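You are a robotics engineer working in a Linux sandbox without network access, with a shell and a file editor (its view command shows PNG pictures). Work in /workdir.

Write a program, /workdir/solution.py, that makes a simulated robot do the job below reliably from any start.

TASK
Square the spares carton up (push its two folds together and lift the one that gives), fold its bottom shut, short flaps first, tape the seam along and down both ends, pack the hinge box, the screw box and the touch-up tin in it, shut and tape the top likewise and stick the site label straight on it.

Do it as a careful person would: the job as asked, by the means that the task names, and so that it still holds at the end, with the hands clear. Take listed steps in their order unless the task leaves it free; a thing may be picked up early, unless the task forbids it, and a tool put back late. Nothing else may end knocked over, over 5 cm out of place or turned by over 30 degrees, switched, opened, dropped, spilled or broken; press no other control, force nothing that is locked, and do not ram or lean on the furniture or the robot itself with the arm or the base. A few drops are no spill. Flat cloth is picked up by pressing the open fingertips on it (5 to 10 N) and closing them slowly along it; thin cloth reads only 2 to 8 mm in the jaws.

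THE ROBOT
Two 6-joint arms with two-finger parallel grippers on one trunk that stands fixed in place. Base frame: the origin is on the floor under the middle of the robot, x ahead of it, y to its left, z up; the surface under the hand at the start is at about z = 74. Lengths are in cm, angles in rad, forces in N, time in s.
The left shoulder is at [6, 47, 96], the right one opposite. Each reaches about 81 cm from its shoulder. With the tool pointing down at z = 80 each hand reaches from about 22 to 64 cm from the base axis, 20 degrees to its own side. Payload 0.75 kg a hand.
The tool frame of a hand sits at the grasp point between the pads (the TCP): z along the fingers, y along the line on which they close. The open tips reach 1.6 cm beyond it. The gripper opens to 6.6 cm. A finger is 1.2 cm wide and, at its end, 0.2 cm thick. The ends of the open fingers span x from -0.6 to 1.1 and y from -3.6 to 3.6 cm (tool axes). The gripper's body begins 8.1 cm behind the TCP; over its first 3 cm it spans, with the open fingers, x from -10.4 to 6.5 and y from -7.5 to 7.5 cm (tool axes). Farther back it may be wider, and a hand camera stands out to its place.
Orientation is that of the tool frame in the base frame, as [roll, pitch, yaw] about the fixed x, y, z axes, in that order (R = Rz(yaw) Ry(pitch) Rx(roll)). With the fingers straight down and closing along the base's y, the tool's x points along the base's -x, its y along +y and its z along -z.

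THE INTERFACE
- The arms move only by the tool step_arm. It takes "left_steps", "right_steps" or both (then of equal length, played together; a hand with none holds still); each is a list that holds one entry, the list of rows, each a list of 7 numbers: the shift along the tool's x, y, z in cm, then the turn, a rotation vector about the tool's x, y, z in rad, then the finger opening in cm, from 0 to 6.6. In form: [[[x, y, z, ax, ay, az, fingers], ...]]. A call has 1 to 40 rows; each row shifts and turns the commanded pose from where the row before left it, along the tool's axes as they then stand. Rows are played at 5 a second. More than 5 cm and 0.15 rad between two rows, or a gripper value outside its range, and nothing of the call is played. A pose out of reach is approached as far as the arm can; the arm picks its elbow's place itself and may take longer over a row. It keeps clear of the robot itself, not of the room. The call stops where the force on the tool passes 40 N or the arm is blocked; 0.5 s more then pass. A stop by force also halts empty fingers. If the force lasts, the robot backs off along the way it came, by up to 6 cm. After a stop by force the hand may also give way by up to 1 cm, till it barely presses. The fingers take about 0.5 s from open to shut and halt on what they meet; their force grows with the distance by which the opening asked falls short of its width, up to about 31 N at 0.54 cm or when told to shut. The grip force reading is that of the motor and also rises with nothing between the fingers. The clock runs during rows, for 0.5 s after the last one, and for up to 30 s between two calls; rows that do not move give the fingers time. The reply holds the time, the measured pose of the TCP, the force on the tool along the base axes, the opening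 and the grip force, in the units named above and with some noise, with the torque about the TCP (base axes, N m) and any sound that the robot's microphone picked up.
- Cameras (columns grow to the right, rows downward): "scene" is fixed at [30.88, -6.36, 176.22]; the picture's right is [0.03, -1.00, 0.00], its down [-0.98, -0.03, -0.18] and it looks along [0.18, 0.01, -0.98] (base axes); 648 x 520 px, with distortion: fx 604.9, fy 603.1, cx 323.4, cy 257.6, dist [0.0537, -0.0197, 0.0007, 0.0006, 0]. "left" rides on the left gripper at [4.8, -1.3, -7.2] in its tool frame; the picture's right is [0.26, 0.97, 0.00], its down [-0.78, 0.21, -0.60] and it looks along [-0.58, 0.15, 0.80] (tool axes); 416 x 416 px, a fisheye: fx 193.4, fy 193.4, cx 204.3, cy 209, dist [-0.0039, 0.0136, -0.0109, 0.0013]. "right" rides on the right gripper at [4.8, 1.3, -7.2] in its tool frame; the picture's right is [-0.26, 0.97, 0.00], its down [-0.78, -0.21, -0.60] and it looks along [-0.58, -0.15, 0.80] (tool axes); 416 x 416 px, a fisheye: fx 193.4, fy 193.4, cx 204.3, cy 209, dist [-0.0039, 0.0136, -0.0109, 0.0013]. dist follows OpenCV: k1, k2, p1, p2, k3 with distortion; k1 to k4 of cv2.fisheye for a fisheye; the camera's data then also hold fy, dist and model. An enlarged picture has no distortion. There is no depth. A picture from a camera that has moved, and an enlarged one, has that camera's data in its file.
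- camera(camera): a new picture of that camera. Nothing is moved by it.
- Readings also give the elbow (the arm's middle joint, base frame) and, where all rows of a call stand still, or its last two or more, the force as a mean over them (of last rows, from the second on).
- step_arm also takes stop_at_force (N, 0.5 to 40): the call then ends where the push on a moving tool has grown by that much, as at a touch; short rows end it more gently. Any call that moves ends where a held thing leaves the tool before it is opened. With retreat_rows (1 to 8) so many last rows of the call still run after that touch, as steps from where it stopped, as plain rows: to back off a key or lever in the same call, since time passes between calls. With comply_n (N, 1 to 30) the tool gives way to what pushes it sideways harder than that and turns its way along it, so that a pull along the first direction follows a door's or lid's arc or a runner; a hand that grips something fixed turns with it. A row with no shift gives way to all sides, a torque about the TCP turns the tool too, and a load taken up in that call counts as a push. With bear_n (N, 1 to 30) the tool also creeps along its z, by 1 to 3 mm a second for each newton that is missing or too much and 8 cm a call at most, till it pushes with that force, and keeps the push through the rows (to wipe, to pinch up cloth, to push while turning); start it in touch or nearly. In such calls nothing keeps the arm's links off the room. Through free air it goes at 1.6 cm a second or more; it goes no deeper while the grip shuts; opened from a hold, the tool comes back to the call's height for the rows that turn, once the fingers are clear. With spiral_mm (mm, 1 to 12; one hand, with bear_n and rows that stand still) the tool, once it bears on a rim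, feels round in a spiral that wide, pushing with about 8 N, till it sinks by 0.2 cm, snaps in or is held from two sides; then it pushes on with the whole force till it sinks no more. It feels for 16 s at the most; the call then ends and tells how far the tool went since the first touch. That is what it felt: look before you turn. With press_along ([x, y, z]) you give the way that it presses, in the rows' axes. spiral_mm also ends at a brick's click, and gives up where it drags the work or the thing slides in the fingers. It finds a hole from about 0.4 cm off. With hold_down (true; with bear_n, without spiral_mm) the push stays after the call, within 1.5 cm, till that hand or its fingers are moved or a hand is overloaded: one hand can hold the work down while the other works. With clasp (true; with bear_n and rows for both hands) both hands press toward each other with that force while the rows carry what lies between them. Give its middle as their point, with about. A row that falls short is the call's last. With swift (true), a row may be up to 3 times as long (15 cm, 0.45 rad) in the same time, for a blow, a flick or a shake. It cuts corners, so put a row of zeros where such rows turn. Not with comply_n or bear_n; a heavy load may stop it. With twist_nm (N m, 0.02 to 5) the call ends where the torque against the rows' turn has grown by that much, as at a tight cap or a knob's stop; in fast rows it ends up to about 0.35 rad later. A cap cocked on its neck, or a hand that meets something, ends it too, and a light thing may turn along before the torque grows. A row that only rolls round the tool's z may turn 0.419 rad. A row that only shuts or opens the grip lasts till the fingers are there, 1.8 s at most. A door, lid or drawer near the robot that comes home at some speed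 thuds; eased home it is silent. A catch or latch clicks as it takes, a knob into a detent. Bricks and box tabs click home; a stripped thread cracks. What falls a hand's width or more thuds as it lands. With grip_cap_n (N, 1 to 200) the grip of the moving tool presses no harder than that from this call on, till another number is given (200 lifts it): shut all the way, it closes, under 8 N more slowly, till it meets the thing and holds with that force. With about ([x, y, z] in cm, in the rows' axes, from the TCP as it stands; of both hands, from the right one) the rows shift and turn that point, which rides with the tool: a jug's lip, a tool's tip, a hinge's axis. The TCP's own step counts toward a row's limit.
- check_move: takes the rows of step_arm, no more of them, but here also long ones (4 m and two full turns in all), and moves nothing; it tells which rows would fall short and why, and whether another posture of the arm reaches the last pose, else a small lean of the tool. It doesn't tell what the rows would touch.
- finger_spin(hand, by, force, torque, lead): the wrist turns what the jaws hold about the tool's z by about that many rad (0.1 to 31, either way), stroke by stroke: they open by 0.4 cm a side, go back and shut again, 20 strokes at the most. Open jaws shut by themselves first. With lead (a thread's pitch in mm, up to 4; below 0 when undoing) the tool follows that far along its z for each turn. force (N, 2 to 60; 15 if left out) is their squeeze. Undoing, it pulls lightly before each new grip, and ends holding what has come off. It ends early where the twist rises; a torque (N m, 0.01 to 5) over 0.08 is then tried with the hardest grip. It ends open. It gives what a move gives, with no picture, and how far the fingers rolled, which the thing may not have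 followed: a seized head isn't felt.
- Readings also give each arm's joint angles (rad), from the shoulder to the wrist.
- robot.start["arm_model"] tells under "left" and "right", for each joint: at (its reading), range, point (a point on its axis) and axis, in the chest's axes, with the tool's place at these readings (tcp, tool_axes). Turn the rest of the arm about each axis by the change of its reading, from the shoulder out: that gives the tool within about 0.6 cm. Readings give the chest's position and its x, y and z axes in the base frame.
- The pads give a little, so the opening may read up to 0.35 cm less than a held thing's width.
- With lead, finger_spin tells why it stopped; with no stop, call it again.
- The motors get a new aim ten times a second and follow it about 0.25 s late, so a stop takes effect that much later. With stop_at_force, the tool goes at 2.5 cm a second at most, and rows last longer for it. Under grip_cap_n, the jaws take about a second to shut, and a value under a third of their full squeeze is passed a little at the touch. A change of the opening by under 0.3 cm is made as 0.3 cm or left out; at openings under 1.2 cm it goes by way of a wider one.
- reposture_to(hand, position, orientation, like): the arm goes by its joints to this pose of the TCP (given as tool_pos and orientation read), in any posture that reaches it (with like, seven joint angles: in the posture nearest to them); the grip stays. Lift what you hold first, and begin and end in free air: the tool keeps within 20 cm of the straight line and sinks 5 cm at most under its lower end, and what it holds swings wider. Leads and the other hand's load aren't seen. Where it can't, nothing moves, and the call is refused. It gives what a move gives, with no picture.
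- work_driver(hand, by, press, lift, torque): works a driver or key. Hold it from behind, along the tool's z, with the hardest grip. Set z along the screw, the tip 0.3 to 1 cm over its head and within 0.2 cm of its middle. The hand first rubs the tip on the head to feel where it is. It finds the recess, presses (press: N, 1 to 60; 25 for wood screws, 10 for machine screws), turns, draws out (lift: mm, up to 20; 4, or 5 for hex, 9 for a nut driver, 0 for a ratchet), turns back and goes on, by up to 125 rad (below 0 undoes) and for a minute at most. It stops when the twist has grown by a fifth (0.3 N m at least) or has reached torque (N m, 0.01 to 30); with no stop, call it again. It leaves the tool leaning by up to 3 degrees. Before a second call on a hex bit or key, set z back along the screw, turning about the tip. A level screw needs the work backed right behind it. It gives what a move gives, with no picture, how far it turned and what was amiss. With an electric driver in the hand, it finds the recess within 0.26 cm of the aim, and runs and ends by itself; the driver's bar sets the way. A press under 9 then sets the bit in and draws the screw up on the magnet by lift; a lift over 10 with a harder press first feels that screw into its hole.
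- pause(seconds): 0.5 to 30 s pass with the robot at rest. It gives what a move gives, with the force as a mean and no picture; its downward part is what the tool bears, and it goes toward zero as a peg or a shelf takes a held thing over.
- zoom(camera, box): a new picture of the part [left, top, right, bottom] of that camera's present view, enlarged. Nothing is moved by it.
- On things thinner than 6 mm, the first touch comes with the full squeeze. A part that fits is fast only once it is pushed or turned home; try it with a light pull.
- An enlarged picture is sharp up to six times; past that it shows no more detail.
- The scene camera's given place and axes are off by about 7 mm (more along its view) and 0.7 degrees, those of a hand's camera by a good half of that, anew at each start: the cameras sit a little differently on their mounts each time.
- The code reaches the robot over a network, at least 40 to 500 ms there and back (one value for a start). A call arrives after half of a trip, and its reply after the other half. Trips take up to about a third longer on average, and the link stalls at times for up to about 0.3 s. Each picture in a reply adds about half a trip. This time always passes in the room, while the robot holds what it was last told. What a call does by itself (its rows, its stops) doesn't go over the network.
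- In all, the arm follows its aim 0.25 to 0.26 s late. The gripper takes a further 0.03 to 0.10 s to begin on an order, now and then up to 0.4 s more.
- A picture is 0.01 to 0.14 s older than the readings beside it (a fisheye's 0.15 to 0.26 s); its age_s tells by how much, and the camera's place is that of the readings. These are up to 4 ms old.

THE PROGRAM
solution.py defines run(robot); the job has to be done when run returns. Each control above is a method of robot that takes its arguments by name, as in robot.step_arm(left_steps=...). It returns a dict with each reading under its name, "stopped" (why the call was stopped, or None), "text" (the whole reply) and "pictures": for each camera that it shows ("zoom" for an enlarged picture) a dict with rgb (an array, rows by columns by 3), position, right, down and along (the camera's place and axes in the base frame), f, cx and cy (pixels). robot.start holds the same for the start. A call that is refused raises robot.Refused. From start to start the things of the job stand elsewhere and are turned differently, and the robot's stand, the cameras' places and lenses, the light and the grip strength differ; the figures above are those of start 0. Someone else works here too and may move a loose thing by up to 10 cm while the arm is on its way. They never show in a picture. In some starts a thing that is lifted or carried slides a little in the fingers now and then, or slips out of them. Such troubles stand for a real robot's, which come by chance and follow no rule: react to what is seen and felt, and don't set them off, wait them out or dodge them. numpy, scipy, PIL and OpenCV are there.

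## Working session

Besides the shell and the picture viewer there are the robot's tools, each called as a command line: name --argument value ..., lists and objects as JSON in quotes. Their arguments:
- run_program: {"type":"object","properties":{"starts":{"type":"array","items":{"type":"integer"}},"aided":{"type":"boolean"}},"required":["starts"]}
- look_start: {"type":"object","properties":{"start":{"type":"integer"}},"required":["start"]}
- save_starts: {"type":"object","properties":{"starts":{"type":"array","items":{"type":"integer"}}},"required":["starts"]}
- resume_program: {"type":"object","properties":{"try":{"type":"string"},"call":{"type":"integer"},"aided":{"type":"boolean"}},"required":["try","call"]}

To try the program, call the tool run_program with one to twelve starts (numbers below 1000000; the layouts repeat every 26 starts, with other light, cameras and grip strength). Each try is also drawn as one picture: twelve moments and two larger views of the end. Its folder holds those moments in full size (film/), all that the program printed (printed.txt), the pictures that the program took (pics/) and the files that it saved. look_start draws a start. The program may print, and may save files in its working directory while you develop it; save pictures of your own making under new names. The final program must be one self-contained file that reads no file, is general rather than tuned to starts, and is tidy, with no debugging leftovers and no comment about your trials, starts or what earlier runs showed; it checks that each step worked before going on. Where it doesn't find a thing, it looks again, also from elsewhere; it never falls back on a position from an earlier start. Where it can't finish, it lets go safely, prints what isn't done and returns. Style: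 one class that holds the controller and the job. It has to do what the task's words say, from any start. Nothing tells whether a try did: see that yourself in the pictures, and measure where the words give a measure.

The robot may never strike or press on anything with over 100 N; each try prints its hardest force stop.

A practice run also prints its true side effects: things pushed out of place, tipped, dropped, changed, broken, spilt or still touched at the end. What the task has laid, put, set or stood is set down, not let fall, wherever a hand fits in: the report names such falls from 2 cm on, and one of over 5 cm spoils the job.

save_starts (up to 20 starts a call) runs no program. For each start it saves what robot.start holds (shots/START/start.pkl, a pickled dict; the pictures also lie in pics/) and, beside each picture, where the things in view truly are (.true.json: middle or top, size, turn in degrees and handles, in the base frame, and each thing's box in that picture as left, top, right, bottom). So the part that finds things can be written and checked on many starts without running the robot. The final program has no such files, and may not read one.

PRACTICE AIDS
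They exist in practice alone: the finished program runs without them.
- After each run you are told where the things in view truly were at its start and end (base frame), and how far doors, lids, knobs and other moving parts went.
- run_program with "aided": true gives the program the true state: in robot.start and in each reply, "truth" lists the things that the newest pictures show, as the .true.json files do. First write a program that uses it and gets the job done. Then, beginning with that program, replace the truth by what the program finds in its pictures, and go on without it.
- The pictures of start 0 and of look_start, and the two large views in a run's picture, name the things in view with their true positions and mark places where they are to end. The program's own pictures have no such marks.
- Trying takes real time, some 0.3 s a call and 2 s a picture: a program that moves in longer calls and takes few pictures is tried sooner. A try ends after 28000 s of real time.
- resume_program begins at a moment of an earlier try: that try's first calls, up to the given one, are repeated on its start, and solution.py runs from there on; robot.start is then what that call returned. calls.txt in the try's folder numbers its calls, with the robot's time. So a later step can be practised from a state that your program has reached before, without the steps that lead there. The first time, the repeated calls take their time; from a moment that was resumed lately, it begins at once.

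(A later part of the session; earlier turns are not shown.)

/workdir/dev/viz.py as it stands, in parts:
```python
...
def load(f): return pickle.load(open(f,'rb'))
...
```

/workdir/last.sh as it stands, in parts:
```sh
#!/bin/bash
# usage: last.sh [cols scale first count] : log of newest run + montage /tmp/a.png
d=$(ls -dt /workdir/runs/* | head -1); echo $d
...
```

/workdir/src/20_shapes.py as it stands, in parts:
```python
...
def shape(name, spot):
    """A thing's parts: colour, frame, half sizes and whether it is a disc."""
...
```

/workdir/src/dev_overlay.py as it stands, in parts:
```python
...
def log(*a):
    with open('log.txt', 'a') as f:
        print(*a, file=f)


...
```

run_program --starts '[53,55,58,63,69,70]' --aided true

```text
start 53: the program ran to its end; ended at 849 s after 326 calls; force stops 2, the hardest at 45 N; side effects: none; picture: runs/090_start53/film.png
truly, at the start (base frame, cm): spares carton middle [45.0, -1.5, 74.2], turned -90.0 degrees; hinge box middle [38.5, 15.8, 75.8], turned 174.0 degrees; spares carton inside top [40.5, -1.5, 82.8], turned -90.0 degrees; screw box middle [28.6, 33.2, 75.9], turned 3.0 degrees; touch-up tin middle [29.2, 24.1, 76.0], turned 175.0 degrees; site label middle [55.5, 23.0, 81.5], turned -90.0 degrees; spares carton front bottom flap middle [35.6, -1.5, 74.2], turned to 0.0 degrees (shut 90.0, open 0.0); spares carton back bottom flap middle [35.6, -18.5, 75.2], turned to 0.0 degrees (shut 90.0, open 0.0); spares carton left bottom flap middle [36.0, 2.0, 74.9], turned to 0.0 degrees (shut 90.0, open 0.0); spares carton back wall middle [45.0, -18.5, 75.2], turned to 178.0 degrees (shut 90.0, open 0.0); spares carton left wall middle [45.0, 2.0, 74.9], turned to 2.0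 degrees (shut 90.0, open 0.0); label feeder middle [58.1, 23.0, 77.7], turned -90.0 degrees; spares carton front top flap middle [54.4, -1.5, 74.2], turned to 0.0 degrees (shut 90.0, open 0.0); spares carton back top flap middle [54.4, -18.5, 75.2], turned to 0.0 degrees (shut 90.0, open 0.0); spares carton left top flap middle [54.0, 2.0, 74.9], turned to 0.0 degrees (shut 90.0, open 0.0); red tape gun middle [45.9, -43.3, 76.9], turned 5.0 degrees
truly, at the end (base frame, cm): spares carton middle [47.9, -18.7, 86.3], turned -61.0 degrees; hinge box middle [41.5, 35.2, 75.8], turned 0.0 degrees; screw box middle [28.6, 33.2, 75.9], turned 3.0 degrees; touch-up tin middle [29.2, 24.1, 76.0], turned 175.0 degrees; site label middle [55.5, 23.0, 81.5], turned -90.0 degrees; spares carton left top flap middle [35.6, -15.1, 98.5], turned to 0.2 degrees (shut 90.0, open 0.0); spares carton front top flap middle [39.7, -23.3, 86.3], turned to 0.1 degrees (shut 90.0, open 0.0); spares carton left wall middle [43.5, -10.7, 98.5], turned to 92.1 degrees (shut 90.0, open 0.0); red tape gun middle [45.9, -43.2, 76.9], turned 10.0 degrees; spares carton back top flap middle [31.3, -8.3, 86.4], turned to 1.4 degrees (shut 90.0, open 0.0); spares carton front bottom flap middle [50.2, -12.5, 86.2], turned to 90.1 degrees (shut 90.0, open 0.0)
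truly, parts that move: spares carton front bottom flap turns from 90 (shut) to 0 (open) degrees: 0 at the start, -4.2 to 90.3 on the way, 90.1 at the end; spares carton back bottom flap turns from 90 (shut) to 0 (open) degrees: 0 at the start, -0.5 to 90.3 on the way, 90.1 at the end; spares carton left bottom flap turns from 90 (shut) to 0 (open) degrees: 0 at the start, -17.4 to 138.9 on the way, 89.9 at the end; spares carton back wall turns from 90 (shut) to 0 (open) degrees: 178 at the start, 45 to 178 on the way, 87.9 at the end; spares carton left wall turns from 90 (shut) to 0 (open) degrees: 2 at the start, 2 to 135 on the way, 92.1 at the end; spares carton front top flap turns from 90 (shut) to 0 (open) degrees: 0 at the start, -8.3 to 1.3 on the way, 0.1 at the end; spares carton back top flap turns from 90 (shut) to 0 (open) degrees: 0 at the start, -0.6 to 11.5 on the way, 1.4 at the end; spares carton left top flap turns from 90 (shut) to 0 (open) degrees: 0 at the start, 0 to 0.2 on the way, 0.2 at the end
Stopping, as the upright carton is not to be seen. Not done: pack the hinge box, pack the screw box, pack the tin, fold the short top flaps, shut and tape the top, peel the label off, stick it on.

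start 55: the program ran to its end; ended at 1363 s after 578 calls; force stops 1, the hardest at 40 N; side effects: none; picture: runs/090_start55/film.png
truly, at the start (base frame, cm): hinge box middle [42.3, 26.4, 75.8], turned -65.0 degrees; spares carton inside top [37.9, -5.7, 82.8], turned -102.0 degrees; screw box middle [38.9, 41.5, 75.9], turned 171.0 degrees; touch-up tin middle [30.3, 20.3, 76.0], turned 22.0 degrees; site label middle [56.5, 17.7, 81.5], turned -104.0 degrees; spares carton left bottom flap middle [34.2, -1.3, 74.9], turned to 0.0 degrees (shut 90.0, open 0.0); spares carton front bottom flap middle [33.1, -4.7, 74.2], turned to 0.0 degrees (shut 90.0, open 0.0); label feeder middle [59.1, 17.0, 77.7], turned -104.0 degrees; spares carton left wall middle [43.0, -3.2, 74.9], turned to 2.0 degrees (shut 90.0, open 0.0); spares carton back bottom flap middle [29.6, -21.3, 75.2], turned to 0.0 degrees (shut 90.0, open 0.0); spares carton back wall middle [38.7, -23.2, 75.2], turned to 178.0 degrees (shut 90.0, open 0.0); spares carton left top flap middle [51.8, -5.0, 74.9], turned to 0.0 degrees (shut 90.0, open 0.0); spares carton front top flap middle [51.4, -8.5, 74.2], turned to 0.0 degrees (shut 90.0, open 0.0); spares carton back top flap middle [47.9, -25.2, 75.2], turned to 0.0 degrees (shut 90.0, open 0.0)
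truly, at the end (base frame, cm): spares carton middle [39.0, -21.8, 87.6], turned -14.0 degrees; hinge box middle [41.8, 30.6, 75.8], turned -1.0 degrees; spares carton inside top [41.2, -13.4, 92.1], turned -14.0 degrees; screw box middle [38.9, 41.5, 75.9], turned 171.0 degrees; touch-up tin middle [30.3, 20.3, 76.0], turned 22.0 degrees; site label middle [56.5, 17.7, 81.5], turned -104.0 degrees; spares carton front bottom flap middle [39.9, -18.5, 95.3], turned to 53.1 degrees (shut 90.0, open 0.0); spares carton left bottom flap middle [33.7, -11.6, 92.5], turned to 88.2 degrees (shut 90.0, open 0.0); spares carton right bottom flap middle [48.9, -15.3, 92.5], turned to 88.2 degrees (shut 90.0, open 0.0); spares carton back bottom flap middle [42.7, -8.4, 95.3], turned to 53.1 degrees (shut 90.0, open 0.0); spares carton left wall middle [29.5, -10.4, 87.6], turned to 89.0 degrees (shut 90.0, open 0.0); spares carton front top flap middle [39.0, -21.9, 78.3], turned to -0.2 degrees (shut 90.0, open 0.0); red tape gun middle [47.5, -47.9, 76.9], turned -11.0 degrees
truly, parts that move: spares carton left bottom flap turns from 90 (shut) to 0 (open) degrees: 0 at the start, -17 to 136.2 on the way, 88.2 at the end; spares carton front bottom flap turns from 90 (shut) to 0 (open) degrees: 0 at the start, -4.4 to 90.3 on the way, 53.1 at the end; spares carton left wall turns from 90 (shut) to 0 (open) degrees: 2 at the start, 2 to 135 on the way, 89 at the end; spares carton back bottom flap turns from 90 (shut) to 0 (open) degrees: 0 at the start, -0.6 to 90.3 on the way, 53.1 at the end; spares carton back wall turns from 90 (shut) to 0 (open) degrees: 178 at the start, 45 to 178 on the way, 91 at the end; spares carton left top flap turns from 90 (shut) to 0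 (open) degrees: 0 at the start, 0 to 1.3 on the way, 0.9 at the end; spares carton front top flap turns from 90 (shut) to 0 (open) degrees: 0 at the start, -4.3 to 2.4 on the way, -0.2 at the end; spares carton back top flap turns from 90 (shut) to 0 (open) degrees: 0 at the start, -1.1 to 10.6 on the way, 1.4 at the end
Stopping, as the work is out of reach. Not done: shut and tape the bottom, turn it over, pack the hinge box, pack the screw box, pack the tin, fold the short top flaps, shut and tape the top, peel the label off, stick it on.

start 58: the program ran to its end; ended at 890 s after 369 calls; force stops 4, the hardest at 48 N; side effects: none; picture: runs/090_start58/film.png
truly, at the start (base frame, cm): spares carton middle [39.3, -18.7, 74.2], turned -63.0 degrees; hinge box middle [47.2, 8.5, 75.8], turned 71.0 degrees; spares carton inside top [35.3, -20.7, 82.8], turned -63.0 degrees; screw box middle [38.0, 4.7, 75.9], turned 178.0 degrees; touch-up tin middle [33.2, 17.1, 76.0], turned 60.0 degrees; site label middle [60.2, 9.5, 81.5], turned -90.0 degrees; spares carton left bottom flap middle [29.7, -19.7, 74.9], turned to 0.0 degrees (shut 90.0, open 0.0); spares carton left wall middle [37.7, -15.6, 74.9], turned to 2.0 degrees (shut 90.0, open 0.0); spares carton front bottom flap middle [30.9, -23.0, 74.2], turned to 0.0 degrees (shut 90.0, open 0.0); spares carton left top flap middle [45.7, -11.5, 74.9], turned to 0.0 degrees (shut 90.0, open 0.0); spares carton front top flap middle [47.6, -14.5, 74.2], turned to 0.0 degrees (shut 90.0, open 0.0); spares carton back bottom flap middle [38.6, -38.1, 75.2], turned to 0.0 degrees (shut 90.0, open 0.0); spares carton back wall middle [47.0, -33.9, 75.2], turned to 178.0 degrees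 (shut 90.0, open 0.0); label feeder middle [62.8, 9.5, 77.7], turned -90.0 degrees; spares carton back top flap middle [55.3, -29.6, 75.2], turned to 0.0 degrees (shut 90.0, open 0.0)
truly, at the end (base frame, cm): spares carton middle [30.0, -1.6, 79.2], turned 89.0 degrees; hinge box middle [39.4, -8.4, 76.5], turned 179.0 degrees; screw box middle [40.3, 5.5, 76.6], turned -89.0 degrees; touch-up tin middle [34.8, 15.9, 76.0], turned 66.0 degrees; site label middle [60.2, 9.5, 81.5], turned -90.0 degrees; spares carton left top flap middle [38.6, -13.6, 88.2], turned to 0.6 degrees (shut 90.0, open 0.0); spares carton right top flap middle [38.8, 10.6, 88.2], turned to 1.1 degrees (shut 90.0, open 0.0); red tape gun middle [42.9, -60.9, 76.9], turned 9.0 degrees; spares carton left wall middle [38.6, -13.6, 79.2], turned to 88.2 degrees (shut 90.0, open 0.0); spares carton right wall middle [38.8, 10.7, 79.2], turned to 88.2 degrees (shut 90.0, open 0.0)
truly, parts that move: spares carton left bottom flap turns from 90 (shut) to 0 (open) degrees: 0 at the start, -17.7 to 138.1 on the way, 89.8 at the end; spares carton left wall turns from 90 (shut) to 0 (open) degrees: 2 at the start, 2 to 135 on the way, 88.2 at the end; spares carton front bottom flap turns from 90 (shut) to 0 (open) degrees: 0 at the start, -3.5 to 90.3 on the way, 90.1 at the end; spares carton left top flap turns from 90 (shut) to 0 (open) degrees: 0 at the start, 0 to 8.2 on the way, 0.6 at the end; spares carton front top flap turns from 90 (shut) to 0 (open) degrees: 0 at the start, -4.2 to 1.9 on the way, -1.1 at the end; spares carton back bottom flap turns from 90 (shut) to 0 (open) degrees: 0 at the start, -0.5 to 90.3 on the way, 90.1 at the end; spares carton back wall turns from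 90 (shut) to 0 (open) degrees: 178 at the start, 45 to 178 on the way, 91.8 at the end; spares carton back top flap turns from 90 (shut) to 0 (open) degrees: 0 at the start, -4.6 to 6.6 on the way, -1.2 at the end
Stopping, as a move ended early: stopped in row 7 (left hand): the force on the tool passed its limit at 43 N (the readings are from after the stop); the commanded pose is now the measured one. Not done: pack the tin, fold the short top flaps, shut and tape the top, peel the label off, stick it on.

start 63: the program ran to its end; ended at 907 s after 385 calls; force stops 2, the hardest at 47 N; side effects: none; picture: runs/090_start63/film.png
truly, at the start (base frame, cm): hinge box middle [43.4, 10.5, 75.8], turned 118.0 degrees; spares carton inside top [39.7, -15.2, 82.8], turned -102.0 degrees; screw box middle [31.7, 4.6, 75.9], turned 148.0 degrees; touch-up tin middle [32.2, 16.3, 76.0], turned 82.0 degrees; site label middle [62.6, 4.6, 81.5], turned -55.0 degrees; spares carton left bottom flap middle [36.0, -10.9, 74.9], turned to 0.0 degrees (shut 90.0, open 0.0); spares carton front bottom flap middle [34.8, -14.2, 74.2], turned to 0.0 degrees (shut 90.0, open 0.0); spares carton back bottom flap middle [31.3, -30.8, 75.2], turned to 0.0 degrees (shut 90.0, open 0.0); spares carton left wall middle [44.7, -12.7, 74.9], turned to 2.0 degrees (shut 90.0, open 0.0); spares carton right bottom flap middle [30.9, -34.3, 74.5], turned to -0.0 degrees (shut 90.0, open 0.0); spares carton back wall middle [40.5, -32.8, 75.2], turned to 178.0 degrees (shut 90.0, open 0.0); spares carton right wall middle [39.7, -36.2, 74.5], turned to 2.0 degrees (shut 90.0, open 0.0); spares carton left top flap middle [53.5, -14.6, 74.9], turned to 0.0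 degrees (shut 90.0, open 0.0); spares carton front top flap middle [53.2, -18.1, 74.2], turned to 0.0 degrees (shut 90.0, open 0.0); spares carton back top flap middle [49.7, -34.7, 75.2], turned to 0.0 degrees (shut 90.0, open 0.0); label feeder middle [64.7, 6.1, 77.7], turned -55.0 degrees
truly, at the end (base frame, cm): spares carton middle [49.2, -17.1, 86.3], turned 119.0 degrees; hinge box middle [49.6, 21.3, 75.8], turned 89.0 degrees; screw box middle [32.0, 27.5, 75.9], turned 0.0 degrees; touch-up tin middle [32.2, 16.3, 76.0], turned 82.0 degrees; site label middle [62.6, 4.6, 81.5], turned -55.0 degrees; spares carton left top flap middle [37.2, -13.9, 98.5], turned to 1.1 degrees (shut 90.0, open 0.0); spares carton front top flap middle [41.0, -21.5, 86.3], turned to 0.5 degrees (shut 90.0, open 0.0); spares carton left wall middle [45.1, -9.6, 98.5], turned to 89.4 degrees (shut 90.0, open 0.0); spares carton left bottom flap middle [49.2, -7.3, 94.2], turned to 89.9 degrees (shut 90.0, open 0.0); spares carton back top flap middle [32.7, -6.4, 86.4], turned to 1.4 degrees (shut 90.0, open 0.0)
truly, parts that move: spares carton left bottom flap turns from 90 (shut) to 0 (open) degrees: 0 at the start, -16.4 to 139.4 on the way, 89.9 at the end; spares carton front bottom flap turns from 90 (shut) to 0 (open) degrees: 0 at the start, -3.1 to 90.3 on the way, 90.1 at the end; spares carton back bottom flap turns from 90 (shut) to 0 (open) degrees: 0 at the start, -0.7 to 90.3 on the way, 90.1 at the end; spares carton left wall turns from 90 (shut) to 0 (open) degrees: 2 at the start, 2 to 135 on the way, 89.4 at the end; spares carton right bottom flap turns from 90 (shut) to 0 (open) degrees: -0 at the start, -19.1 to 136.6 on the way, 89.9 at the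 end; spares carton back wall turns from 90 (shut) to 0 (open) degrees: 178 at the start, 45 to 178 on the way, 90.6 at the end; spares carton right wall turns from 90 (shut) to 0 (open) degrees: 2 at the start, 2 to 92.9 on the way, 89.4 at the end; spares carton left top flap turns from 90 (shut) to 0 (open) degrees: 0 at the start, 0 to 2.1 on the way, 1.1 at the end
Stopping, as the work is out of reach. Not done: pack the hinge box, pack the screw box, pack the tin, fold the short top flaps, shut and tape the top, peel the label off, stick it on.

start 69: the program ran to its end; ended at 1976 s after 782 calls; force stops 0; side effects: none; picture: runs/090_start69/film.png
truly, at the start (base frame, cm): spares carton middle [44.4, -12.4, 74.2], turned -94.0 degrees; hinge box middle [43.3, 11.3, 75.8], turned 74.0 degrees; spares carton inside top [40.0, -12.2, 82.8], turned -94.0 degrees; screw box middle [32.2, 7.8, 75.9], turned -57.0 degrees; touch-up tin middle [45.8, 25.7, 76.0], turned -175.0 degrees; site label middle [60.0, 12.0, 81.5], turned -99.0 degrees; spares carton left bottom flap middle [35.7, -8.4, 74.9], turned to 0.0 degrees (shut 90.0, open 0.0); spares carton front bottom flap middle [35.1, -11.9, 74.2], turned to 0.0 degrees (shut 90.0, open 0.0); spares carton left wall middle [44.6, -8.9, 74.9], turned to 2.0 degrees (shut 90.0, open 0.0); spares carton back bottom flap middle [34.0, -28.8, 75.2], turned to 0.0 degrees (shut 90.0, open 0.0); label feeder middle [62.5, 11.6, 77.7], turned -99.0 degrees; spares carton back wall middle [43.4, -29.4, 75.2], turned to 178.0 degrees (shut 90.0, open 0.0); spares carton left top flap middle [53.6, -9.5, 74.9], turned to 0.0 degrees (shut 90.0, open 0.0); spares carton front top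 flap middle [53.8, -13.0, 74.2], turned to 0.0 degrees (shut 90.0, open 0.0); spares carton back top flap middle [52.8, -30.0, 75.2], turned to 0.0 degrees (shut 90.0, open 0.0)
truly, at the end (base frame, cm): spares carton middle [39.4, -19.1, 79.2], turned 144.0 degrees; touch-up tin middle [44.9, -10.8, 76.3], turned -91.0 degrees; site label middle [60.0, 12.0, 81.5], turned -99.0 degrees; spares carton front top flap middle [41.4, -16.3, 86.9], turned to 53.3 degrees (shut 90.0, open 0.0); red tape gun middle [39.8, -51.8, 76.9], turned -2.0 degrees; spares carton left top flap middle [50.5, -16.6, 84.0], turned to 88.9 degrees (shut 90.0, open 0.0); spares carton right top flap middle [37.9, -7.1, 84.0], turned to 88.9 degrees (shut 90.0, open 0.0); spares carton back top flap middle [47.0, -7.4, 86.9], turned to 53.2 degrees (shut 90.0, open 0.0)
truly, parts that move: spares carton left bottom flap turns from 90 (shut) to 0 (open) degrees: 0 at the start, -17.8 to 136.6 on the way, 89.8 at the end; spares carton front bottom flap turns from 90 (shut) to 0 (open) degrees: 0 at the start, -3.1 to 90.3 on the way, 90 at the end; spares carton left wall turns from 90 (shut) to 0 (open) degrees: 2 at the start, 2 to 135 on the way, 87.8 at the end; spares carton back bottom flap turns from 90 (shut) to 0 (open) degrees: 0 at the start, -0.6 to 90.3 on the way, 90 at the end; spares carton back wall turns from 90 (shut) to 0 (open) degrees: 178 at the start, 45 to 178 on the way, 92.2 at the end; spares carton left top flap turns from 90 (shut) to 0 (open) degrees: 0 at the start, 0 to 129.8 on the way, 88.9 at the end; spares carton front top flap turns from 90 (shut) to 0 (open) degrees: 0 at the start, -4 to 90.3 on the way, 53.3 at the end; spares carton back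 top flap turns from 90 (shut) to 0 (open) degrees: 0 at the start, -1.3 to 90.3 on the way, 53.2 at the end
Stopping, as the work is out of reach. Not done: shut and tape the top, peel the label off, stick it on.

start 70: the program ran to its end; ended at 1011 s after 461 calls; force stops 4, the hardest at 40 N; side effects: none; picture: runs/090_start70/film.png
truly, at the start (base frame, cm): spares carton middle [41.3, -12.3, 74.2], turned -54.0 degrees; hinge box middle [45.1, 16.9, 75.8], turned -96.0 degrees; spares carton inside top [37.7, -14.9, 82.8], turned -54.0 degrees; screw box middle [34.3, 11.7, 75.9], turned -124.0 degrees; touch-up tin middle [33.2, 21.3, 76.0], turned -146.0 degrees; site label middle [58.2, 20.2, 81.5], turned -95.0 degrees; spares carton left bottom flap middle [31.9, -14.8, 74.9], turned to 0.0 degrees (shut 90.0, open 0.0); spares carton front bottom flap middle [33.7, -17.8, 74.2], turned to 0.0 degrees (shut 90.0, open 0.0); spares carton left wall middle [39.2, -9.5, 74.9], turned to 2.0 degrees (shut 90.0, open 0.0); spares carton left top flap middle [46.4, -4.1, 74.9], turned to 0.0 degrees (shut 90.0, open 0.0); spares carton front top flap middle [48.8, -6.7, 74.2], turned to 0.0 degrees (shut 90.0, open 0.0); spares carton back bottom flap middle [43.7, -31.5, 75.2], turned to 0.0 degrees (shut 90.0, open 0.0); spares carton back wall middle [51.3, -26.0, 75.2], turned to 178.0 degrees (shut 90.0, open 0.0); spares carton back top flap middle [58.9, -20.4, 75.2], turned to 0.0 degrees (shut 90.0, open 0.0); label feeder middle [60.8, 20.0, 77.7], turned -95.0 degrees
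truly, at the end (base frame, cm): spares carton middle [31.3, -19.1, 87.6], turned -25.0 degrees; hinge box middle [45.3, 31.6, 75.8], turned 1.0 degrees; spares carton inside top [34.9, -11.2, 92.1], turned -25.0 degrees; screw box middle [31.0, 33.6, 75.9], turned 0.0 degrees; touch-up tin middle [33.2, 21.3, 76.0], turned -146.0 degrees; site label middle [58.2, 20.2, 81.5], turned -95.0 degrees; spares carton front bottom flap middle [32.7, -15.9, 95.3], turned to 53.3 degrees (shut 90.0, open 0.0); spares carton right bottom flap middle [42.4, -14.5, 92.4], turned to 88.9 degrees (shut 90.0, open 0.0); spares carton right wall middle [46.3, -16.4, 87.6], turned to 87.7 degrees (shut 90.0, open 0.0); spares carton left bottom flap middle [28.0, -8.2, 92.4], turned to 88.9 degrees (shut 90.0, open 0.0); spares carton back bottom flap middle [37.7, -6.7, 95.3], turned to 53.3 degrees (shut 90.0, open 0.0); spares carton front top flap middle [31.3, -19.0, 78.3], turned to 1.5 degrees (shut 90.0, open 0.0); spares carton left wall middle [24.1, -6.2, 87.6], turned to 87.7 degrees (shut 90.0, open 0.0)
truly, parts that move: spares carton left bottom flap turns from 90 (shut) to 0 (open) degrees: 0 at the start, -16.3 to 137.8 on the way, 88.9 at the end; spares carton front bottom flap turns from 90 (shut) to 0 (open) degrees: 0 at the start, -3.5 to 90.3 on the way, 53.3 at the end; spares carton left wall turns from 90 (shut) to 0 (open) degrees: 2 at the start, 2 to 135 on the way, 87.7 at the end; spares carton left top flap turns from 90 (shut) to 0 (open) degrees: 0 at the start, 0 to 0 on the way, 0 at the end; spares carton front top flap turns from 90 (shut) to 0 (open) degrees: 0 at the start, -6.2 to 2.7 on the way, 1.5 at the end; spares carton back bottom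 flap turns from 90 (shut) to 0 (open) degrees: 0 at the start, -0.4 to 90.3 on the way, 53.3 at the end; spares carton back wall turns from 90 (shut) to 0 (open) degrees: 178 at the start, 45 to 178 on the way, 92.3 at the end; spares carton back top flap turns from 90 (shut) to 0 (open) degrees: 0 at the start, -1 to 9.5 on the way, -0.3 at the end
Stopping, as the gun is not to be seen. Not done: shut and tape the bottom, turn it over, pack the hinge box, pack the screw box, pack the tin, fold the short top flaps, shut and tape the top, peel the label off, stick it on.
```

```bash
cat > /workdir/sum.sh <<'E'
#!/bin/bash
# sum.sh RUN [pattern] : troubles per start
for d in /workdir/runs/$1_start*; do echo "=== $(basename $d) $(grep -c . $d/log.txt) lines, $(grep '^####' $d/log.txt | tail -1)"
awk '/^####/{st=$2" "$3} /TROUBLE|FAILED/{print NR": ["st"] "$0}' $d/log.txt | sed -e "s/(the readings are from after the stop); the commanded pose is now the measured one//" -e "s/a move ended early: //" -e "s/the force on the tool passed its limit at//" -e "s/[()']//g" -e "s/TROUBLE//" | cut -c1-${W:-190} | head -${N:-8}; done
E
chmod +x /workdir/sum.sh; /workdir/sum.sh 090
```

```text
=== 090_start53 358 lines, #### 8 pack_hinge t=742 cpu=40
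277: [7 turn_over]   find upright FAILED share [0.32 0.35] [ 39.5  -9.9 179.2  90.    0.    0.    0.    0. ] true [ 48.8 -10.2 176.   88.7   0.    0.5   0.1   1.5]
280: [7 turn_over]   find upright FAILED share [0.32 0.29] [ 39.5  -9.9 179.2  90.    0.    0.    0.    0. ] true [ 48.8 -10.2 176.   88.7   0.    0.5   0.1   1.5]
281: [7 turn_over]  the upright carton is not to be seen [turn_over, 1741, review, 1689, locate, 1464]
289: [7 turn_over]   find upright FAILED share [0.32 0.38] [ 39.5  -9.9 179.2  90.    0.    0.    0.    0. ] true [ 48.8 -10.2 176.   88.7   0.    0.5   0.1   1.5]
292: [7 turn_over]   find upright FAILED share [0.33 0.3 ] [ 39.5  -9.9 179.2  90.    0.    0.    0.    0. ] true [ 48.8 -10.2 176.   88.7   0.    0.5   0.1   1.5]
293: [7 turn_over]  the upright carton is not to be seen [locate, 1464]
311: [8 pack_hinge]  stopped in row 3 right hand:  42 N  [pack, 1744, carry, 1706, approach, 1482, withdraw, 1445, travel, 1186]
326: [8 pack_hinge]  stopped in row 2 right hand:  45 N  [pack, 1744, carry, 1706, approach, 1482, withdraw, 1445, travel, 1186]
=== 090_start55 594 lines, #### 6 shut t=282 cpu=22
188: [6 shut]  the work is out of reach [tape, 1786]
197: [6 shut]  stopped in row 2 right hand:  40 N  [let_go, 1851, lay_gun_down, 1776, travel, 1184, travel, 1186]
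221: [6 shut]  the work is out of reach [tape, 1786]
245: [6 shut]  the work is out of reach [shut, 1792, tape, 1786]
284: [6 shut]  the work is out of reach [tape, 1786]
308: [6 shut]  the work is out of reach [tape, 1786]
332: [6 shut]  the work is out of reach [tape, 1786]
356: [6 shut]  the work is out of reach [shut, 1792, tape, 1786]
=== 090_start58 412 lines, #### 10 pack_tin t=807 cpu=38
46: [2 make_room]  the hinge box is not in the jaws [make_room, 1579, pick, 1610, check_width, 1619]
365: [10 pack_tin]  stopped in row 7 left hand:  40 N  [pack, 1745, pick, 1609]
378: [10 pack_tin]  stopped in row 7 left hand:  48 N  [pack, 1745, pick, 1609]
391: [10 pack_tin]  stopped in row 7 left hand:  40 N  [pack, 1745, pick, 1609]
404: [10 pack_tin]  stopped in row 7 left hand:  43 N  [pack, 1745, pick, 1609]
406: [10 pack_tin] FAILED pack_tin
=== 090_start63 430 lines, #### 8 pack_hinge t=831 cpu=40
265: [6 shut]  the tape does not take [tape, 1786, coax, 1299]
387: [8 pack_hinge]  stopped in row 2 right hand:  47 N  [pack, 1744, carry, 1706, approach, 1482, withdraw, 1445, travel, 1186]
402: [8 pack_hinge]  stopped in row 2 right hand:  41 N  [pack, 1744, carry, 1706, approach, 1482, withdraw, 1445, travel, 1186]
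412: [8 pack_hinge]  the work is out of reach [pack, 1744, carry, 1706, approach, 1478]
422: [8 pack_hinge]  the work is out of reach [pack, 1744, carry, 1706, approach, 1478]
424: [8 pack_hinge] FAILED pack_hinge
=== 090_start69 828 lines, #### 12 shut t=756 cpu=37
407: [12 shut]  the work is out of reach [tape, 1786]
431: [12 shut]  the work is out of reach [tape, 1786]
455: [12 shut]  the work is out of reach [tape, 1786]
479: [12 shut]  the work is out of reach [shut, 1792, tape, 1786]
518: [12 shut]  the work is out of reach [tape, 1786]
542: [12 shut]  the work is out of reach [tape, 1786]
566: [12 shut]  the work is out of reach [tape, 1786]
590: [12 shut]  the work is out of reach [shut, 1792, tape, 1786]
=== 090_start70 482 lines, #### 6 shut t=293 cpu=23
186: [6 shut]  stopped in row 4 right hand:  40 N  [tape, 1786, travel, 1184, travel, 1186]
211: [6 shut]  stopped in row 4 right hand:  40 N  [tape, 1786, travel, 1184, travel, 1186]
221: [6 shut]  stopped in row 22 right hand: the held thing left the tool; the commanded pose is now the measured one [let_go, 1851, lay_gun_down, 1776, travel, 1186]
242: [6 shut]  stopped in row 4 right hand:  40 N  [shut, 1792, tape, 1786, travel, 1184, travel, 1186]
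258: [6 shut]   find inverted FAILED share [0.35 0.35] [ 39.6 -12.3 155.4  87.3  90.   90.   90.   90. ] true [ 38.9 -11.8 155.   87.7  88.9  88.9  53.3  53.3]
285: [6 shut]  stopped in row 4 right hand:  40 N  [tape, 1786, travel, 1184, travel, 1186]
318: [6 shut]  the tape does not take [tape, 1786, coax, 1299]
327: [6 shut]  stopped in row 22 right hand: the held thing left the tool; the commanded pose is now the measured one [let_go, 1851, lay_gun_down, 1776, travel, 1186]
```

```bash
cd /workdir/runs; sed -n 246,281p 090_start53/log.txt | cut -c1-210; grep -A1 "^== 2 " 090_start53/log.txt | cut -c1-600; ls 090_start53/film | head -20; ls 090_start53/dump | tail -22 | tr '\n' ' '
```

```text
[226] review:1688 R p[ 30.7 -41.8 111.1] e[-0.3  0.1 -0.1] F[ 0. -0. -1.] w5.48
  find inverted  share [0.47 0.51] [ 39.6 -12.1 152.6  90.   90.   90.   90.   76. ] true [ 39.  -12.2 153.   88.7  90.   90.   90.2  90.3]
  confirm tape [1. 1. 1. 1. 1. 1. 1. 1. 1. 1. 1. 1. 1. 1. 1. 1. 1. 1. 1. 1. 1. 1. 1.]
       T bbf=90 fbf=90 lbf=90 rbf=90 ftf=0 lw=89 rw=89 | spares [35.1, -20.0, 87.6] y-27.0 t90 | inside [39.0, -12.2, 92.1] y-27.0 tNone
== 7 call 227 t 605
[228] peek:2088 L p[20.6  1.1 98.6] e[ 0.  -0.1 -0.2] F[-2.  6. -2.] w6.56
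[230] peek:2088 L p[ 31.5  42.2 110.6] e[ 0.1  0.2 -0.5] F[ 4. -0.  3.] w6.56
[231] peek:2088 R p[ 58.7 -25.   97.4] e[ 0.1  0.3 -0.4] F[-5. -2. -1.] w6.58
[233] peek:2088 R p[ 30.9 -42.  111.3] e[-0.1 -0.1  0.1] F[3. 1. 3.] w6.58
#### 7 turn_over t=628 cpu=34
[234] turn_over:1738 L p[42.2  1.6 88. ] e[ 0.6 -0.2  0. ] F[-5.  5.  2.] w5.46
[235] turn_over:1738 R p[ 36.9 -26.1  87.7] e[-0.1 -0.2  0. ] F[ 0. -1.  2.] w5.48
  find inverted  share [0.49 0.49] [ 39.5 -12.  152.7  90.5  90.   90.   90.   72.6] true [ 39.  -12.2 153.   88.7  90.   90.   90.2  90.3]
[237] turn_over:1738 L p[35.8  0.8 88.2] e[0.1 0.4 0.1] F[ 5. -5. -3.] w5.46 R p[ 43.8 -20.5  87.7] e[ 0.4 -0.  -0. ] F[-5. -2.  2.] w5.48
[238] turn_over:1738 L p[35.9  3.7 88.4] e[0.2 0.3 0.3] F[ 5. -6. -2.] w5.46 R p[ 43.9 -23.4  88. ] e[0.5 0.1 0.3] F[ 6.  1. -4.] w5.48
[239] review:1688 L p[ 31.3  42.3 111. ] e[-0.1  0.2 -0. ] F[ 4. -1.  2.] w5.46
[240] review:1688 R p[ 31.1 -41.9 111.2] e[ 0.1  0.1 -0. ] F[ 1. -1. -3.] w5.48
  find inverted  share [0.52 0.52] [ 41.9  -9.7 178.7  89.8  90.   90.   90.   90. ] true [ 41.3 -10.  179.   88.7  90.   90.   90.2  90.3]
  tight turn_over:1740 r1gun#15=-0.3
[242] turn_over:1740 L p[42.6  3.4 85.9] e[ 0.4  0.1 -0.2] F[-4.  2.  3.] w5.46
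[243] turn_over:1740 R p[ 42.2 -22.8  86.2] e[0.6 0.  0.1] F[-3. -1.  3.] w5.48
  find inverted  share [0.53 0.53] [ 41.9  -9.7 178.4  89.9  90.   90.   90.   90. ] true [ 41.3 -10.  179.   88.7  90.   90.   90.2  90.3]
[245] turn_over:1740 L p[42.   0.9 86. ] e[-0.2  0.1 -0. ] F[-4.  3.  3.] w5.46 R p[ 41.6 -20.4  86. ] e[-0.  -0.1 -0. ] F[-3. -2.  2.] w5.5
[246] turn_over:1740 L p[42.   0.8 86. ] e[-0.1 -0.1 -0.1] F[-4. 16.  4.] w5.46 R p[ 41.7 -20.4  86. ] e[ 0.  -0.1 -0. ] F[ -4. -12.   4.] w5.5
[247] turn_over:1740 L p[41.8  0.8 89.5] e[-0.4 -0.   0.2] F[ 5.  4. -5.] w5.46 R p[ 41.3 -20.4  89.5] e[-0.3 -0.   0.2] F[ 4. -7. -6.] w5.5
[248] turn_over:1740 L p[39.2  0.6 93.8] e[-0.5 -0.  -0.4] F[ 6.  1. -4.] w5.46 R p[ 39.  -20.4  94.2] e[-0.4  0.1 -0.1] F[ 4. -4. -4.] w5.48
[249] turn_over:1740 L p[39.8  0.6 82.1] e[ 0.1 -0.1  0.7] F[-4. 12.  9.] w5.47 R p[ 39.5 -20.4  81.7] e[0.1 0.1 0.3] F[-3. -8.  7.] w5.5
[250] turn_over:1740 L p[39.7  0.6 81.5] e[-0.  -0.   0.1] F[-5.  4.  4.] w5.46 R p[ 39.4 -20.3  81.5] e[0.  0.2 0. ] F[-3. -2.  3.] w5.48
[251] turn_over:1740 L p[39.6  3.7 82.7] e[-0.2  0.   0.5] F[ 4. -3. -5.] w5.46 R p[ 39.5 -23.5  82.7] e[ 0.1 -0.   0.5] F[ 3.  1. -5.] w5.48
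[252] review:1688 L p[ 30.9  42.3 110.8] e[-0.4  0.2 -0.3] F[ 4. -0.  2.] w5.46
[253] review:1688 R p[ 30.7 -42.2 111.2] e[-0.3 -0.3  0.1] F[ 1.  1. -3.] w5.48
  find upright FAILED share [0.32 0.35] [ 39.5  -9.9 179.2  90.    0.    0.    0.    0. ] true [ 48.8 -10.2 176.   88.7   0.    0.5   0.1   1.5]
[255] locate:1462 L p[ 31.1  42.3 110.9] e[-0.3  0.3 -0.1] F[-3.  2. -3.] w5.46
[257] view_from_above:1452 L p[ 29.1   7.4 109.7] e[-0.1 -0.3  0.2] F[-3.  6. -4.] w5.46
  find upright FAILED share [0.32 0.29] [ 39.5  -9.9 179.2  90.    0.    0.    0.    0. ] true [ 48.8 -10.2 176.   88.7   0.    0.5   0.1   1.5]
TROUBLE the upright carton is not to be seen [('turn_over', 1741), ('review', 1689), ('locate', 1464)]
== 2 call 50 t 127
(np.float64(25.75), np.float64(49.75)) {('shut', 'inverted'): array([ 39.29, -11.47, 155.15]), ('shut', 'upright'): array([ 45.04,  -9.54, 146.03]), 'square': array([43.55, -3.95, -8.3 ]), ('crease', 'inverted'): array([39., -2., 90., 38., -2.,  1.]), 'flip': array([ 39.55,  -9.93, 179.19]), ('crease', 'upright'): array([39.09, -0.72, 89.47])}
00_0s.png
01_84s.png
02_164s.png
03_284s.png
04_429s.png
05_549s.png
06_655s.png
07_706s.png
08_754s.png
09_812s.png
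10_829s.png
11_849s.png
0254_scene.pkl 0256_scene.pkl 0258_left.pkl 0259_scene.pkl 0266_scene.pkl 0268_scene.pkl 0270_left.pkl 0271_scene.pkl 0278_scene.pkl 0281_scene.pkl 0284_scene.pkl 0291_scene.pkl 0294_scene.pkl 0297_scene.pkl 0303_scene.pkl 0305_scene.pkl 0307_left.pkl 0308_scene.pkl 0315_scene.pkl 0317_scene.pkl 0319_left.pkl 0320_scene.pkl 
```

```bash
cd /workdir/runs; for s in 58 63 69; do echo == $s; awk '/^#### 7/,/^#### 8/' 090_start$s/log.txt | grep -v "^==" | tail -16 | cut -c1-190; done
```

```text
== 58
  find inverted  share [0.5  0.52] [ 41.8 -10.  179.1  89.3  90.   89.5  90.   83.5] true [ 40.9 -10.6 178.   88.2  90.   90.   90.2  90.3]
[280] turn_over:1740 L p[42.3  2.8 86.1] e[ 0.3 -0.2  0.1] F[-3.  3.  2.] w5.47
[281] turn_over:1740 R p[ 42.  -23.1  86.1] e[ 0.4 -0.   0.1] F[-4. -1.  3.] w5.47
  find inverted  share [0.46 0.46] [ 41.7 -10.  179.2  89.5  90.   88.1  90.   82.5] true [ 40.9 -10.6 178.   88.2  90.   90.   90.2  90.3]
[283] turn_over:1740 L p[41.9  0.6 86. ] e[-0.  0. -0.] F[-4.  4.  3.] w5.45 R p[ 41.6 -20.7  86. ] e[ 0.  -0.1 -0. ] F[-3.  0.  2.] w5.47
[284] turn_over:1740 L p[42.   0.6 86. ] e[ 0.1  0.  -0. ] F[-4. 12.  4.] w5.47 R p[ 41.7 -20.7  86. ] e[ 0.1 -0.1 -0. ] F[ -4. -10.   3.] w5.49
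[285] turn_over:1740 L p[41.8  0.6 89.5] e[-0.2  0.1  0.2] F[ 6.  5. -5.] w5.47 R p[ 41.4 -20.7  89.5] e[-0.2 -0.1  0.2] F[ 4. -7. -6.] w5.49
[286] turn_over:1740 L p[39.3  0.5 94. ] e[-0.7 -0.  -0.3] F[ 3.  3. -5.] w5.45 R p[ 39.8 -20.6  94.2] e[-0.2 -0.  -0. ] F[ 6. -6. -5.] w5.49
[287] turn_over:1740 L p[39.5  0.4 81.4] e[-0.5 -0.2  0. ] F[-6. 13.  6.] w5.43 R p[ 40.  -20.6  81.7] e[ 0.  -0.1  0.2] F[ -5. -11.   8.] w5.45
[288] turn_over:1740 L p[39.8  0.5 81.5] e[-0.2 -0.1  0. ] F[-4.  2.  3.] w5.47 R p[ 40.2 -20.6  81.6] e[ 0.2 -0.1  0.2] F[-1. -1.  3.] w5.47
[289] turn_over:1740 L p[40.   3.7 82.7] e[0.  0.1 0.5] F[ 4. -4. -4.] w5.47 R p[ 40.1 -23.7  82.7] e[ 0.1 -0.1  0.5] F[ 4.  1. -5.] w5.47
[290] review:1688 L p[ 30.8  42.  110.6] e[-0.4  0.4 -0.5] F[ 1. -0. -1.] w5.47
[291] review:1688 R p[ 30.7 -41.7 111.3] e[-0.1 -0.2 -0. ] F[ 2. -1. -2.] w5.47
  find upright  share [0.63 0.64] [ 39.8 -10.2 179.6  92.1   0.8   3.2   2.9   0.6] true [ 39.2 -10.7 179.   88.2   1.2  -0.    1.2   1. ]
       T ftf=1 ltf=1 rtf=-0 | spares [39.0, -19.3, 79.2] y179.0 t90 | inside [39.2, -10.7, 74.8] y179.0 tNone
#### 8 pack_hinge t=724 cpu=35
== 63
  find inverted  share [0.79 0.24] [ 39.7  -9.6 177.7  97.   90.   90.   90.   93.5] true [ 39.8 -10.1 179.   87.9  90.   90.   90.2  90.3]
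[333] turn_over:1740 L p[40.4  3.3 86.1] e[ 0.2 -0.2  0.1] F[-4.  3.  3.] w5.46
[334] turn_over:1740 R p[ 39.7 -22.6  86.1] e[0.5 0.  0.1] F[-3. -1.  3.] w5.49
  find inverted  share [0.7 0.7] [ 40.7 -10.  179.9  87.3  90.   90.   71.2  93.8] true [ 39.8 -10.1 179.   87.9  90.   90.   90.2  90.3]
[336] turn_over:1740 L p[40.2  1.  86.1] e[0.1 0.1 0.1] F[-3.  5.  3.] w5.46 R p[ 39.4 -20.3  86. ] e[ 0.1 -0.2 -0. ] F[-4. -2.  3.] w5.5
[337] turn_over:1740 L p[40.4  1.1 86.1] e[0.3 0.1 0.1] F[-1. 12.  3.] w5.47 R p[ 39.4 -20.2  86. ] e[ 0.2 -0.1 -0.1] F[ -4. -11.   3.] w5.52
[338] turn_over:1740 L p[40.2  1.2 89.5] e[0.1 0.2 0.2] F[ 6.  5. -5.] w5.47 R p[ 39.2 -20.   89.4] e[-0.1  0.1  0.1] F[ 3. -7. -6.] w5.5
[339] turn_over:1740 L p[39.7  0.6 94. ] e[-0.3  0.  -0.2] F[ 6.  2. -4.] w5.46 R p[ 39.6 -20.5  94.1] e[-0.4  0.1 -0.1] F[ 5. -6. -4.] w5.49
[340] turn_over:1740 L p[40.5  0.5 82.4] e[ 0.5 -0.   1. ] F[-3. 12. 10.] w5.46 R p[ 40.1 -20.6  81.8] e[ 0.1 -0.   0.3] F[-3. -9.  7.] w5.47
[341] turn_over:1740 L p[40.4  0.5 81.9] e[ 0.4 -0.   0.5] F[-2.  2.  3.] w5.46 R p[ 40.1 -20.5  81.5] e[0.1 0.  0.1] F[-2. -0.  2.] w5.49
[342] turn_over:1740 L p[40.1  3.5 82.7] e[ 0.1 -0.1  0.5] F[ 4. -4. -4.] w5.46 R p[ 39.9 -23.7  82.6] e[-0.1 -0.2  0.4] F[ 3. -0. -5.] w5.49
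[343] review:1688 L p[ 31.5  42.5 110.9] e[ 0.2  0.6 -0.4] F[ 2. -1.  2.] w5.46
[344] review:1688 R p[ 31.  -42.5 111.5] e[-0.1 -0.4  0. ] F[ 1.  1. -2.] w5.49
  find upright  share [0.59 0.03] [ 39.6  -9.3 179.4  87.8   0.   -3.4   0.    0. ] true [ 48.6 -10.  171.   87.9   1.1   0.    0.5   1.5]
       T fbf=90 lbf=90 ftf=0 ltf=1 lw=88 | spares [45.2, -19.0, 86.3] y89.0 t88
#### 8 pack_hinge t=831 cpu=40
== 69
  find inverted  share [0.57 0.58] [ 41.9  -9.7 178.9  87.8  90.   90.   90.   90. ] true [ 41.4  -9.7 180.   87.8  90.   90.   90.2  90.3]
[248] turn_over:1740 L p[42.2  3.1 86.1] e[ 0.  -0.2  0.1] F[-2.  2.  3.] w5.49
[249] turn_over:1740 R p[ 42.2 -22.6  86. ] e[0.6 0.2 0. ] F[-4. -1.  2.] w5.49
  find inverted  share [0.53 0.53] [ 41.9  -9.7 179.2  87.8  90.   90.   90.   90. ] true [ 41.4  -9.7 180.   87.8  90.   90.   90.2  90.3]
[251] turn_over:1740 L p[42.3  0.9 86.1] e[0.2 0.  0.1] F[-5.  3.  3.] w5.49 R p[ 41.7 -20.3  86. ] e[ 0.1 -0.   0. ] F[ 1. -1.  2.] w5.49
[252] turn_over:1740 L p[42.5  0.8 86.1] e[ 0.4 -0.1  0. ] F[-5. 14.  4.] w5.49 R p[ 41.8 -20.3  86. ] e[ 0.1 -0.  -0. ] F[-1. -9.  3.] w5.49
[253] turn_over:1740 L p[42.1  0.8 89.5] e[ 0.1 -0.   0.1] F[ 7.  4. -6.] w5.49 R p[ 41.4 -20.3  89.5] e[-0.3  0.   0.2] F[ 4. -6. -5.] w5.49
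[254] turn_over:1740 L p[39.4  0.3 94. ] e[-0.6 -0.2 -0.2] F[ 5.  2. -4.] w5.49 R p[ 39.4 -20.6  94.2] e[-0.6 -0.  -0. ] F[ 6. -5. -4.] w5.49
[255] turn_over:1740 L p[39.8  0.3 81.3] e[-0.2 -0.2 -0.1] F[-5.  9.  5.] w5.49 R p[ 39.8 -20.6  81.3] e[-0.2 -0.  -0.2] F[-2. -8.  2.] w5.49
[256] turn_over:1740 L p[40.1  0.4 81.3] e[ 0.1 -0.2 -0.1] F[-4.  3.  4.] w5.49 R p[ 39.9 -20.6  81.4] e[-0.1 -0.1 -0. ] F[-1. -1.  2.] w5.49
[257] turn_over:1740 L p[40.2  3.6 82.6] e[0.2 0.1 0.4] F[ 4. -4. -5.] w5.49 R p[ 40.  -23.7  82.7] e[ 0.  -0.2  0.5] F[ 4.  1. -6.] w5.49
[258] review:1688 L p[ 31.   42.6 110.9] e[ 0.   0.5 -0.4] F[ 4. -1.  2.] w5.49
[259] review:1688 R p[ 31.2 -42.4 111. ] e[-0.2 -0.3 -0.1] F[ 1. -0. -3.] w5.49
  find upright  share [0.76 0.75] [ 40.5 -10.  179.7  92.9   1.6   1.6  -1.2   3.7] true [ 40.7 -10.1 180.   87.8   0.7   0.2   0.9   0.9]
       T ftf=1 ltf=1 rtf=0 | spares [40.7, -18.8, 79.2] y-180.0 t90 | inside [40.7, -10.1, 74.8] y-180.0 tNone
#### 8 pack_hinge t=628 cpu=31
```

```bash
cat > /workdir/dm.py <<'E'
"""dm.py COLS SCALE [crop=l,t,r,b] RUN_START:CALL ... : montage of dumped pictures -> /tmp/a.png"""
import sys,glob,pickle,cv2,numpy as np
cols,scale=int(sys.argv[1]),float(sys.argv[2]); ims=[]; crop=None
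for a in sys.argv[3:]:
    if a.startswith('crop='): crop=list(map(int,a[5:].split(','))) if a[5:] else None; continue
    r,cs=a.split(':'); run,st=r.split('_')
    for c in cs.split(','):
        f=sorted(glob.glob(f'/workdir/runs/{run}_start{st}/dump/*.pkl')); f=[x for x in f if int(x.split('/')[-1][:4])>=int(c)][0]
        d=pickle.load(open(f,'rb')); im=d['pic']['rgb']
        if crop and d['src']=='scene': im=im[crop[1]:crop[3],crop[0]:crop[2]]
        im=cv2.resize(im,None,fx=scale,fy=scale,interpolation=cv2.INTER_CUBIC if scale>1 else cv2.INTER_AREA)
        cv2.putText(im,f"{st}:{d['calls']}",(3,12),0,.4,(255,255,0)); ims.append(im)
H=max(i.shape[0] for i in ims); W=max(i.shape[1] for i in ims)
ims=[np.pad(i,((0,H-i.shape[0]+2),(0,W-i.shape[1]+2),(0,0))) for i in ims]
while len(ims)%cols: ims.append(ims[0]*0)
cv2.imwrite('/tmp/a.png',np.vstack([np.hstack(ims[i:i+cols]) for i in range(0,len(ims),cols)])[...,::-1])
E
cd /workdir; python3 dm.py 3 1.2 crop=190,150,510,450 090_53:227,244,254 090_63:335,345 090_58:292
```

```text
(no output)
```

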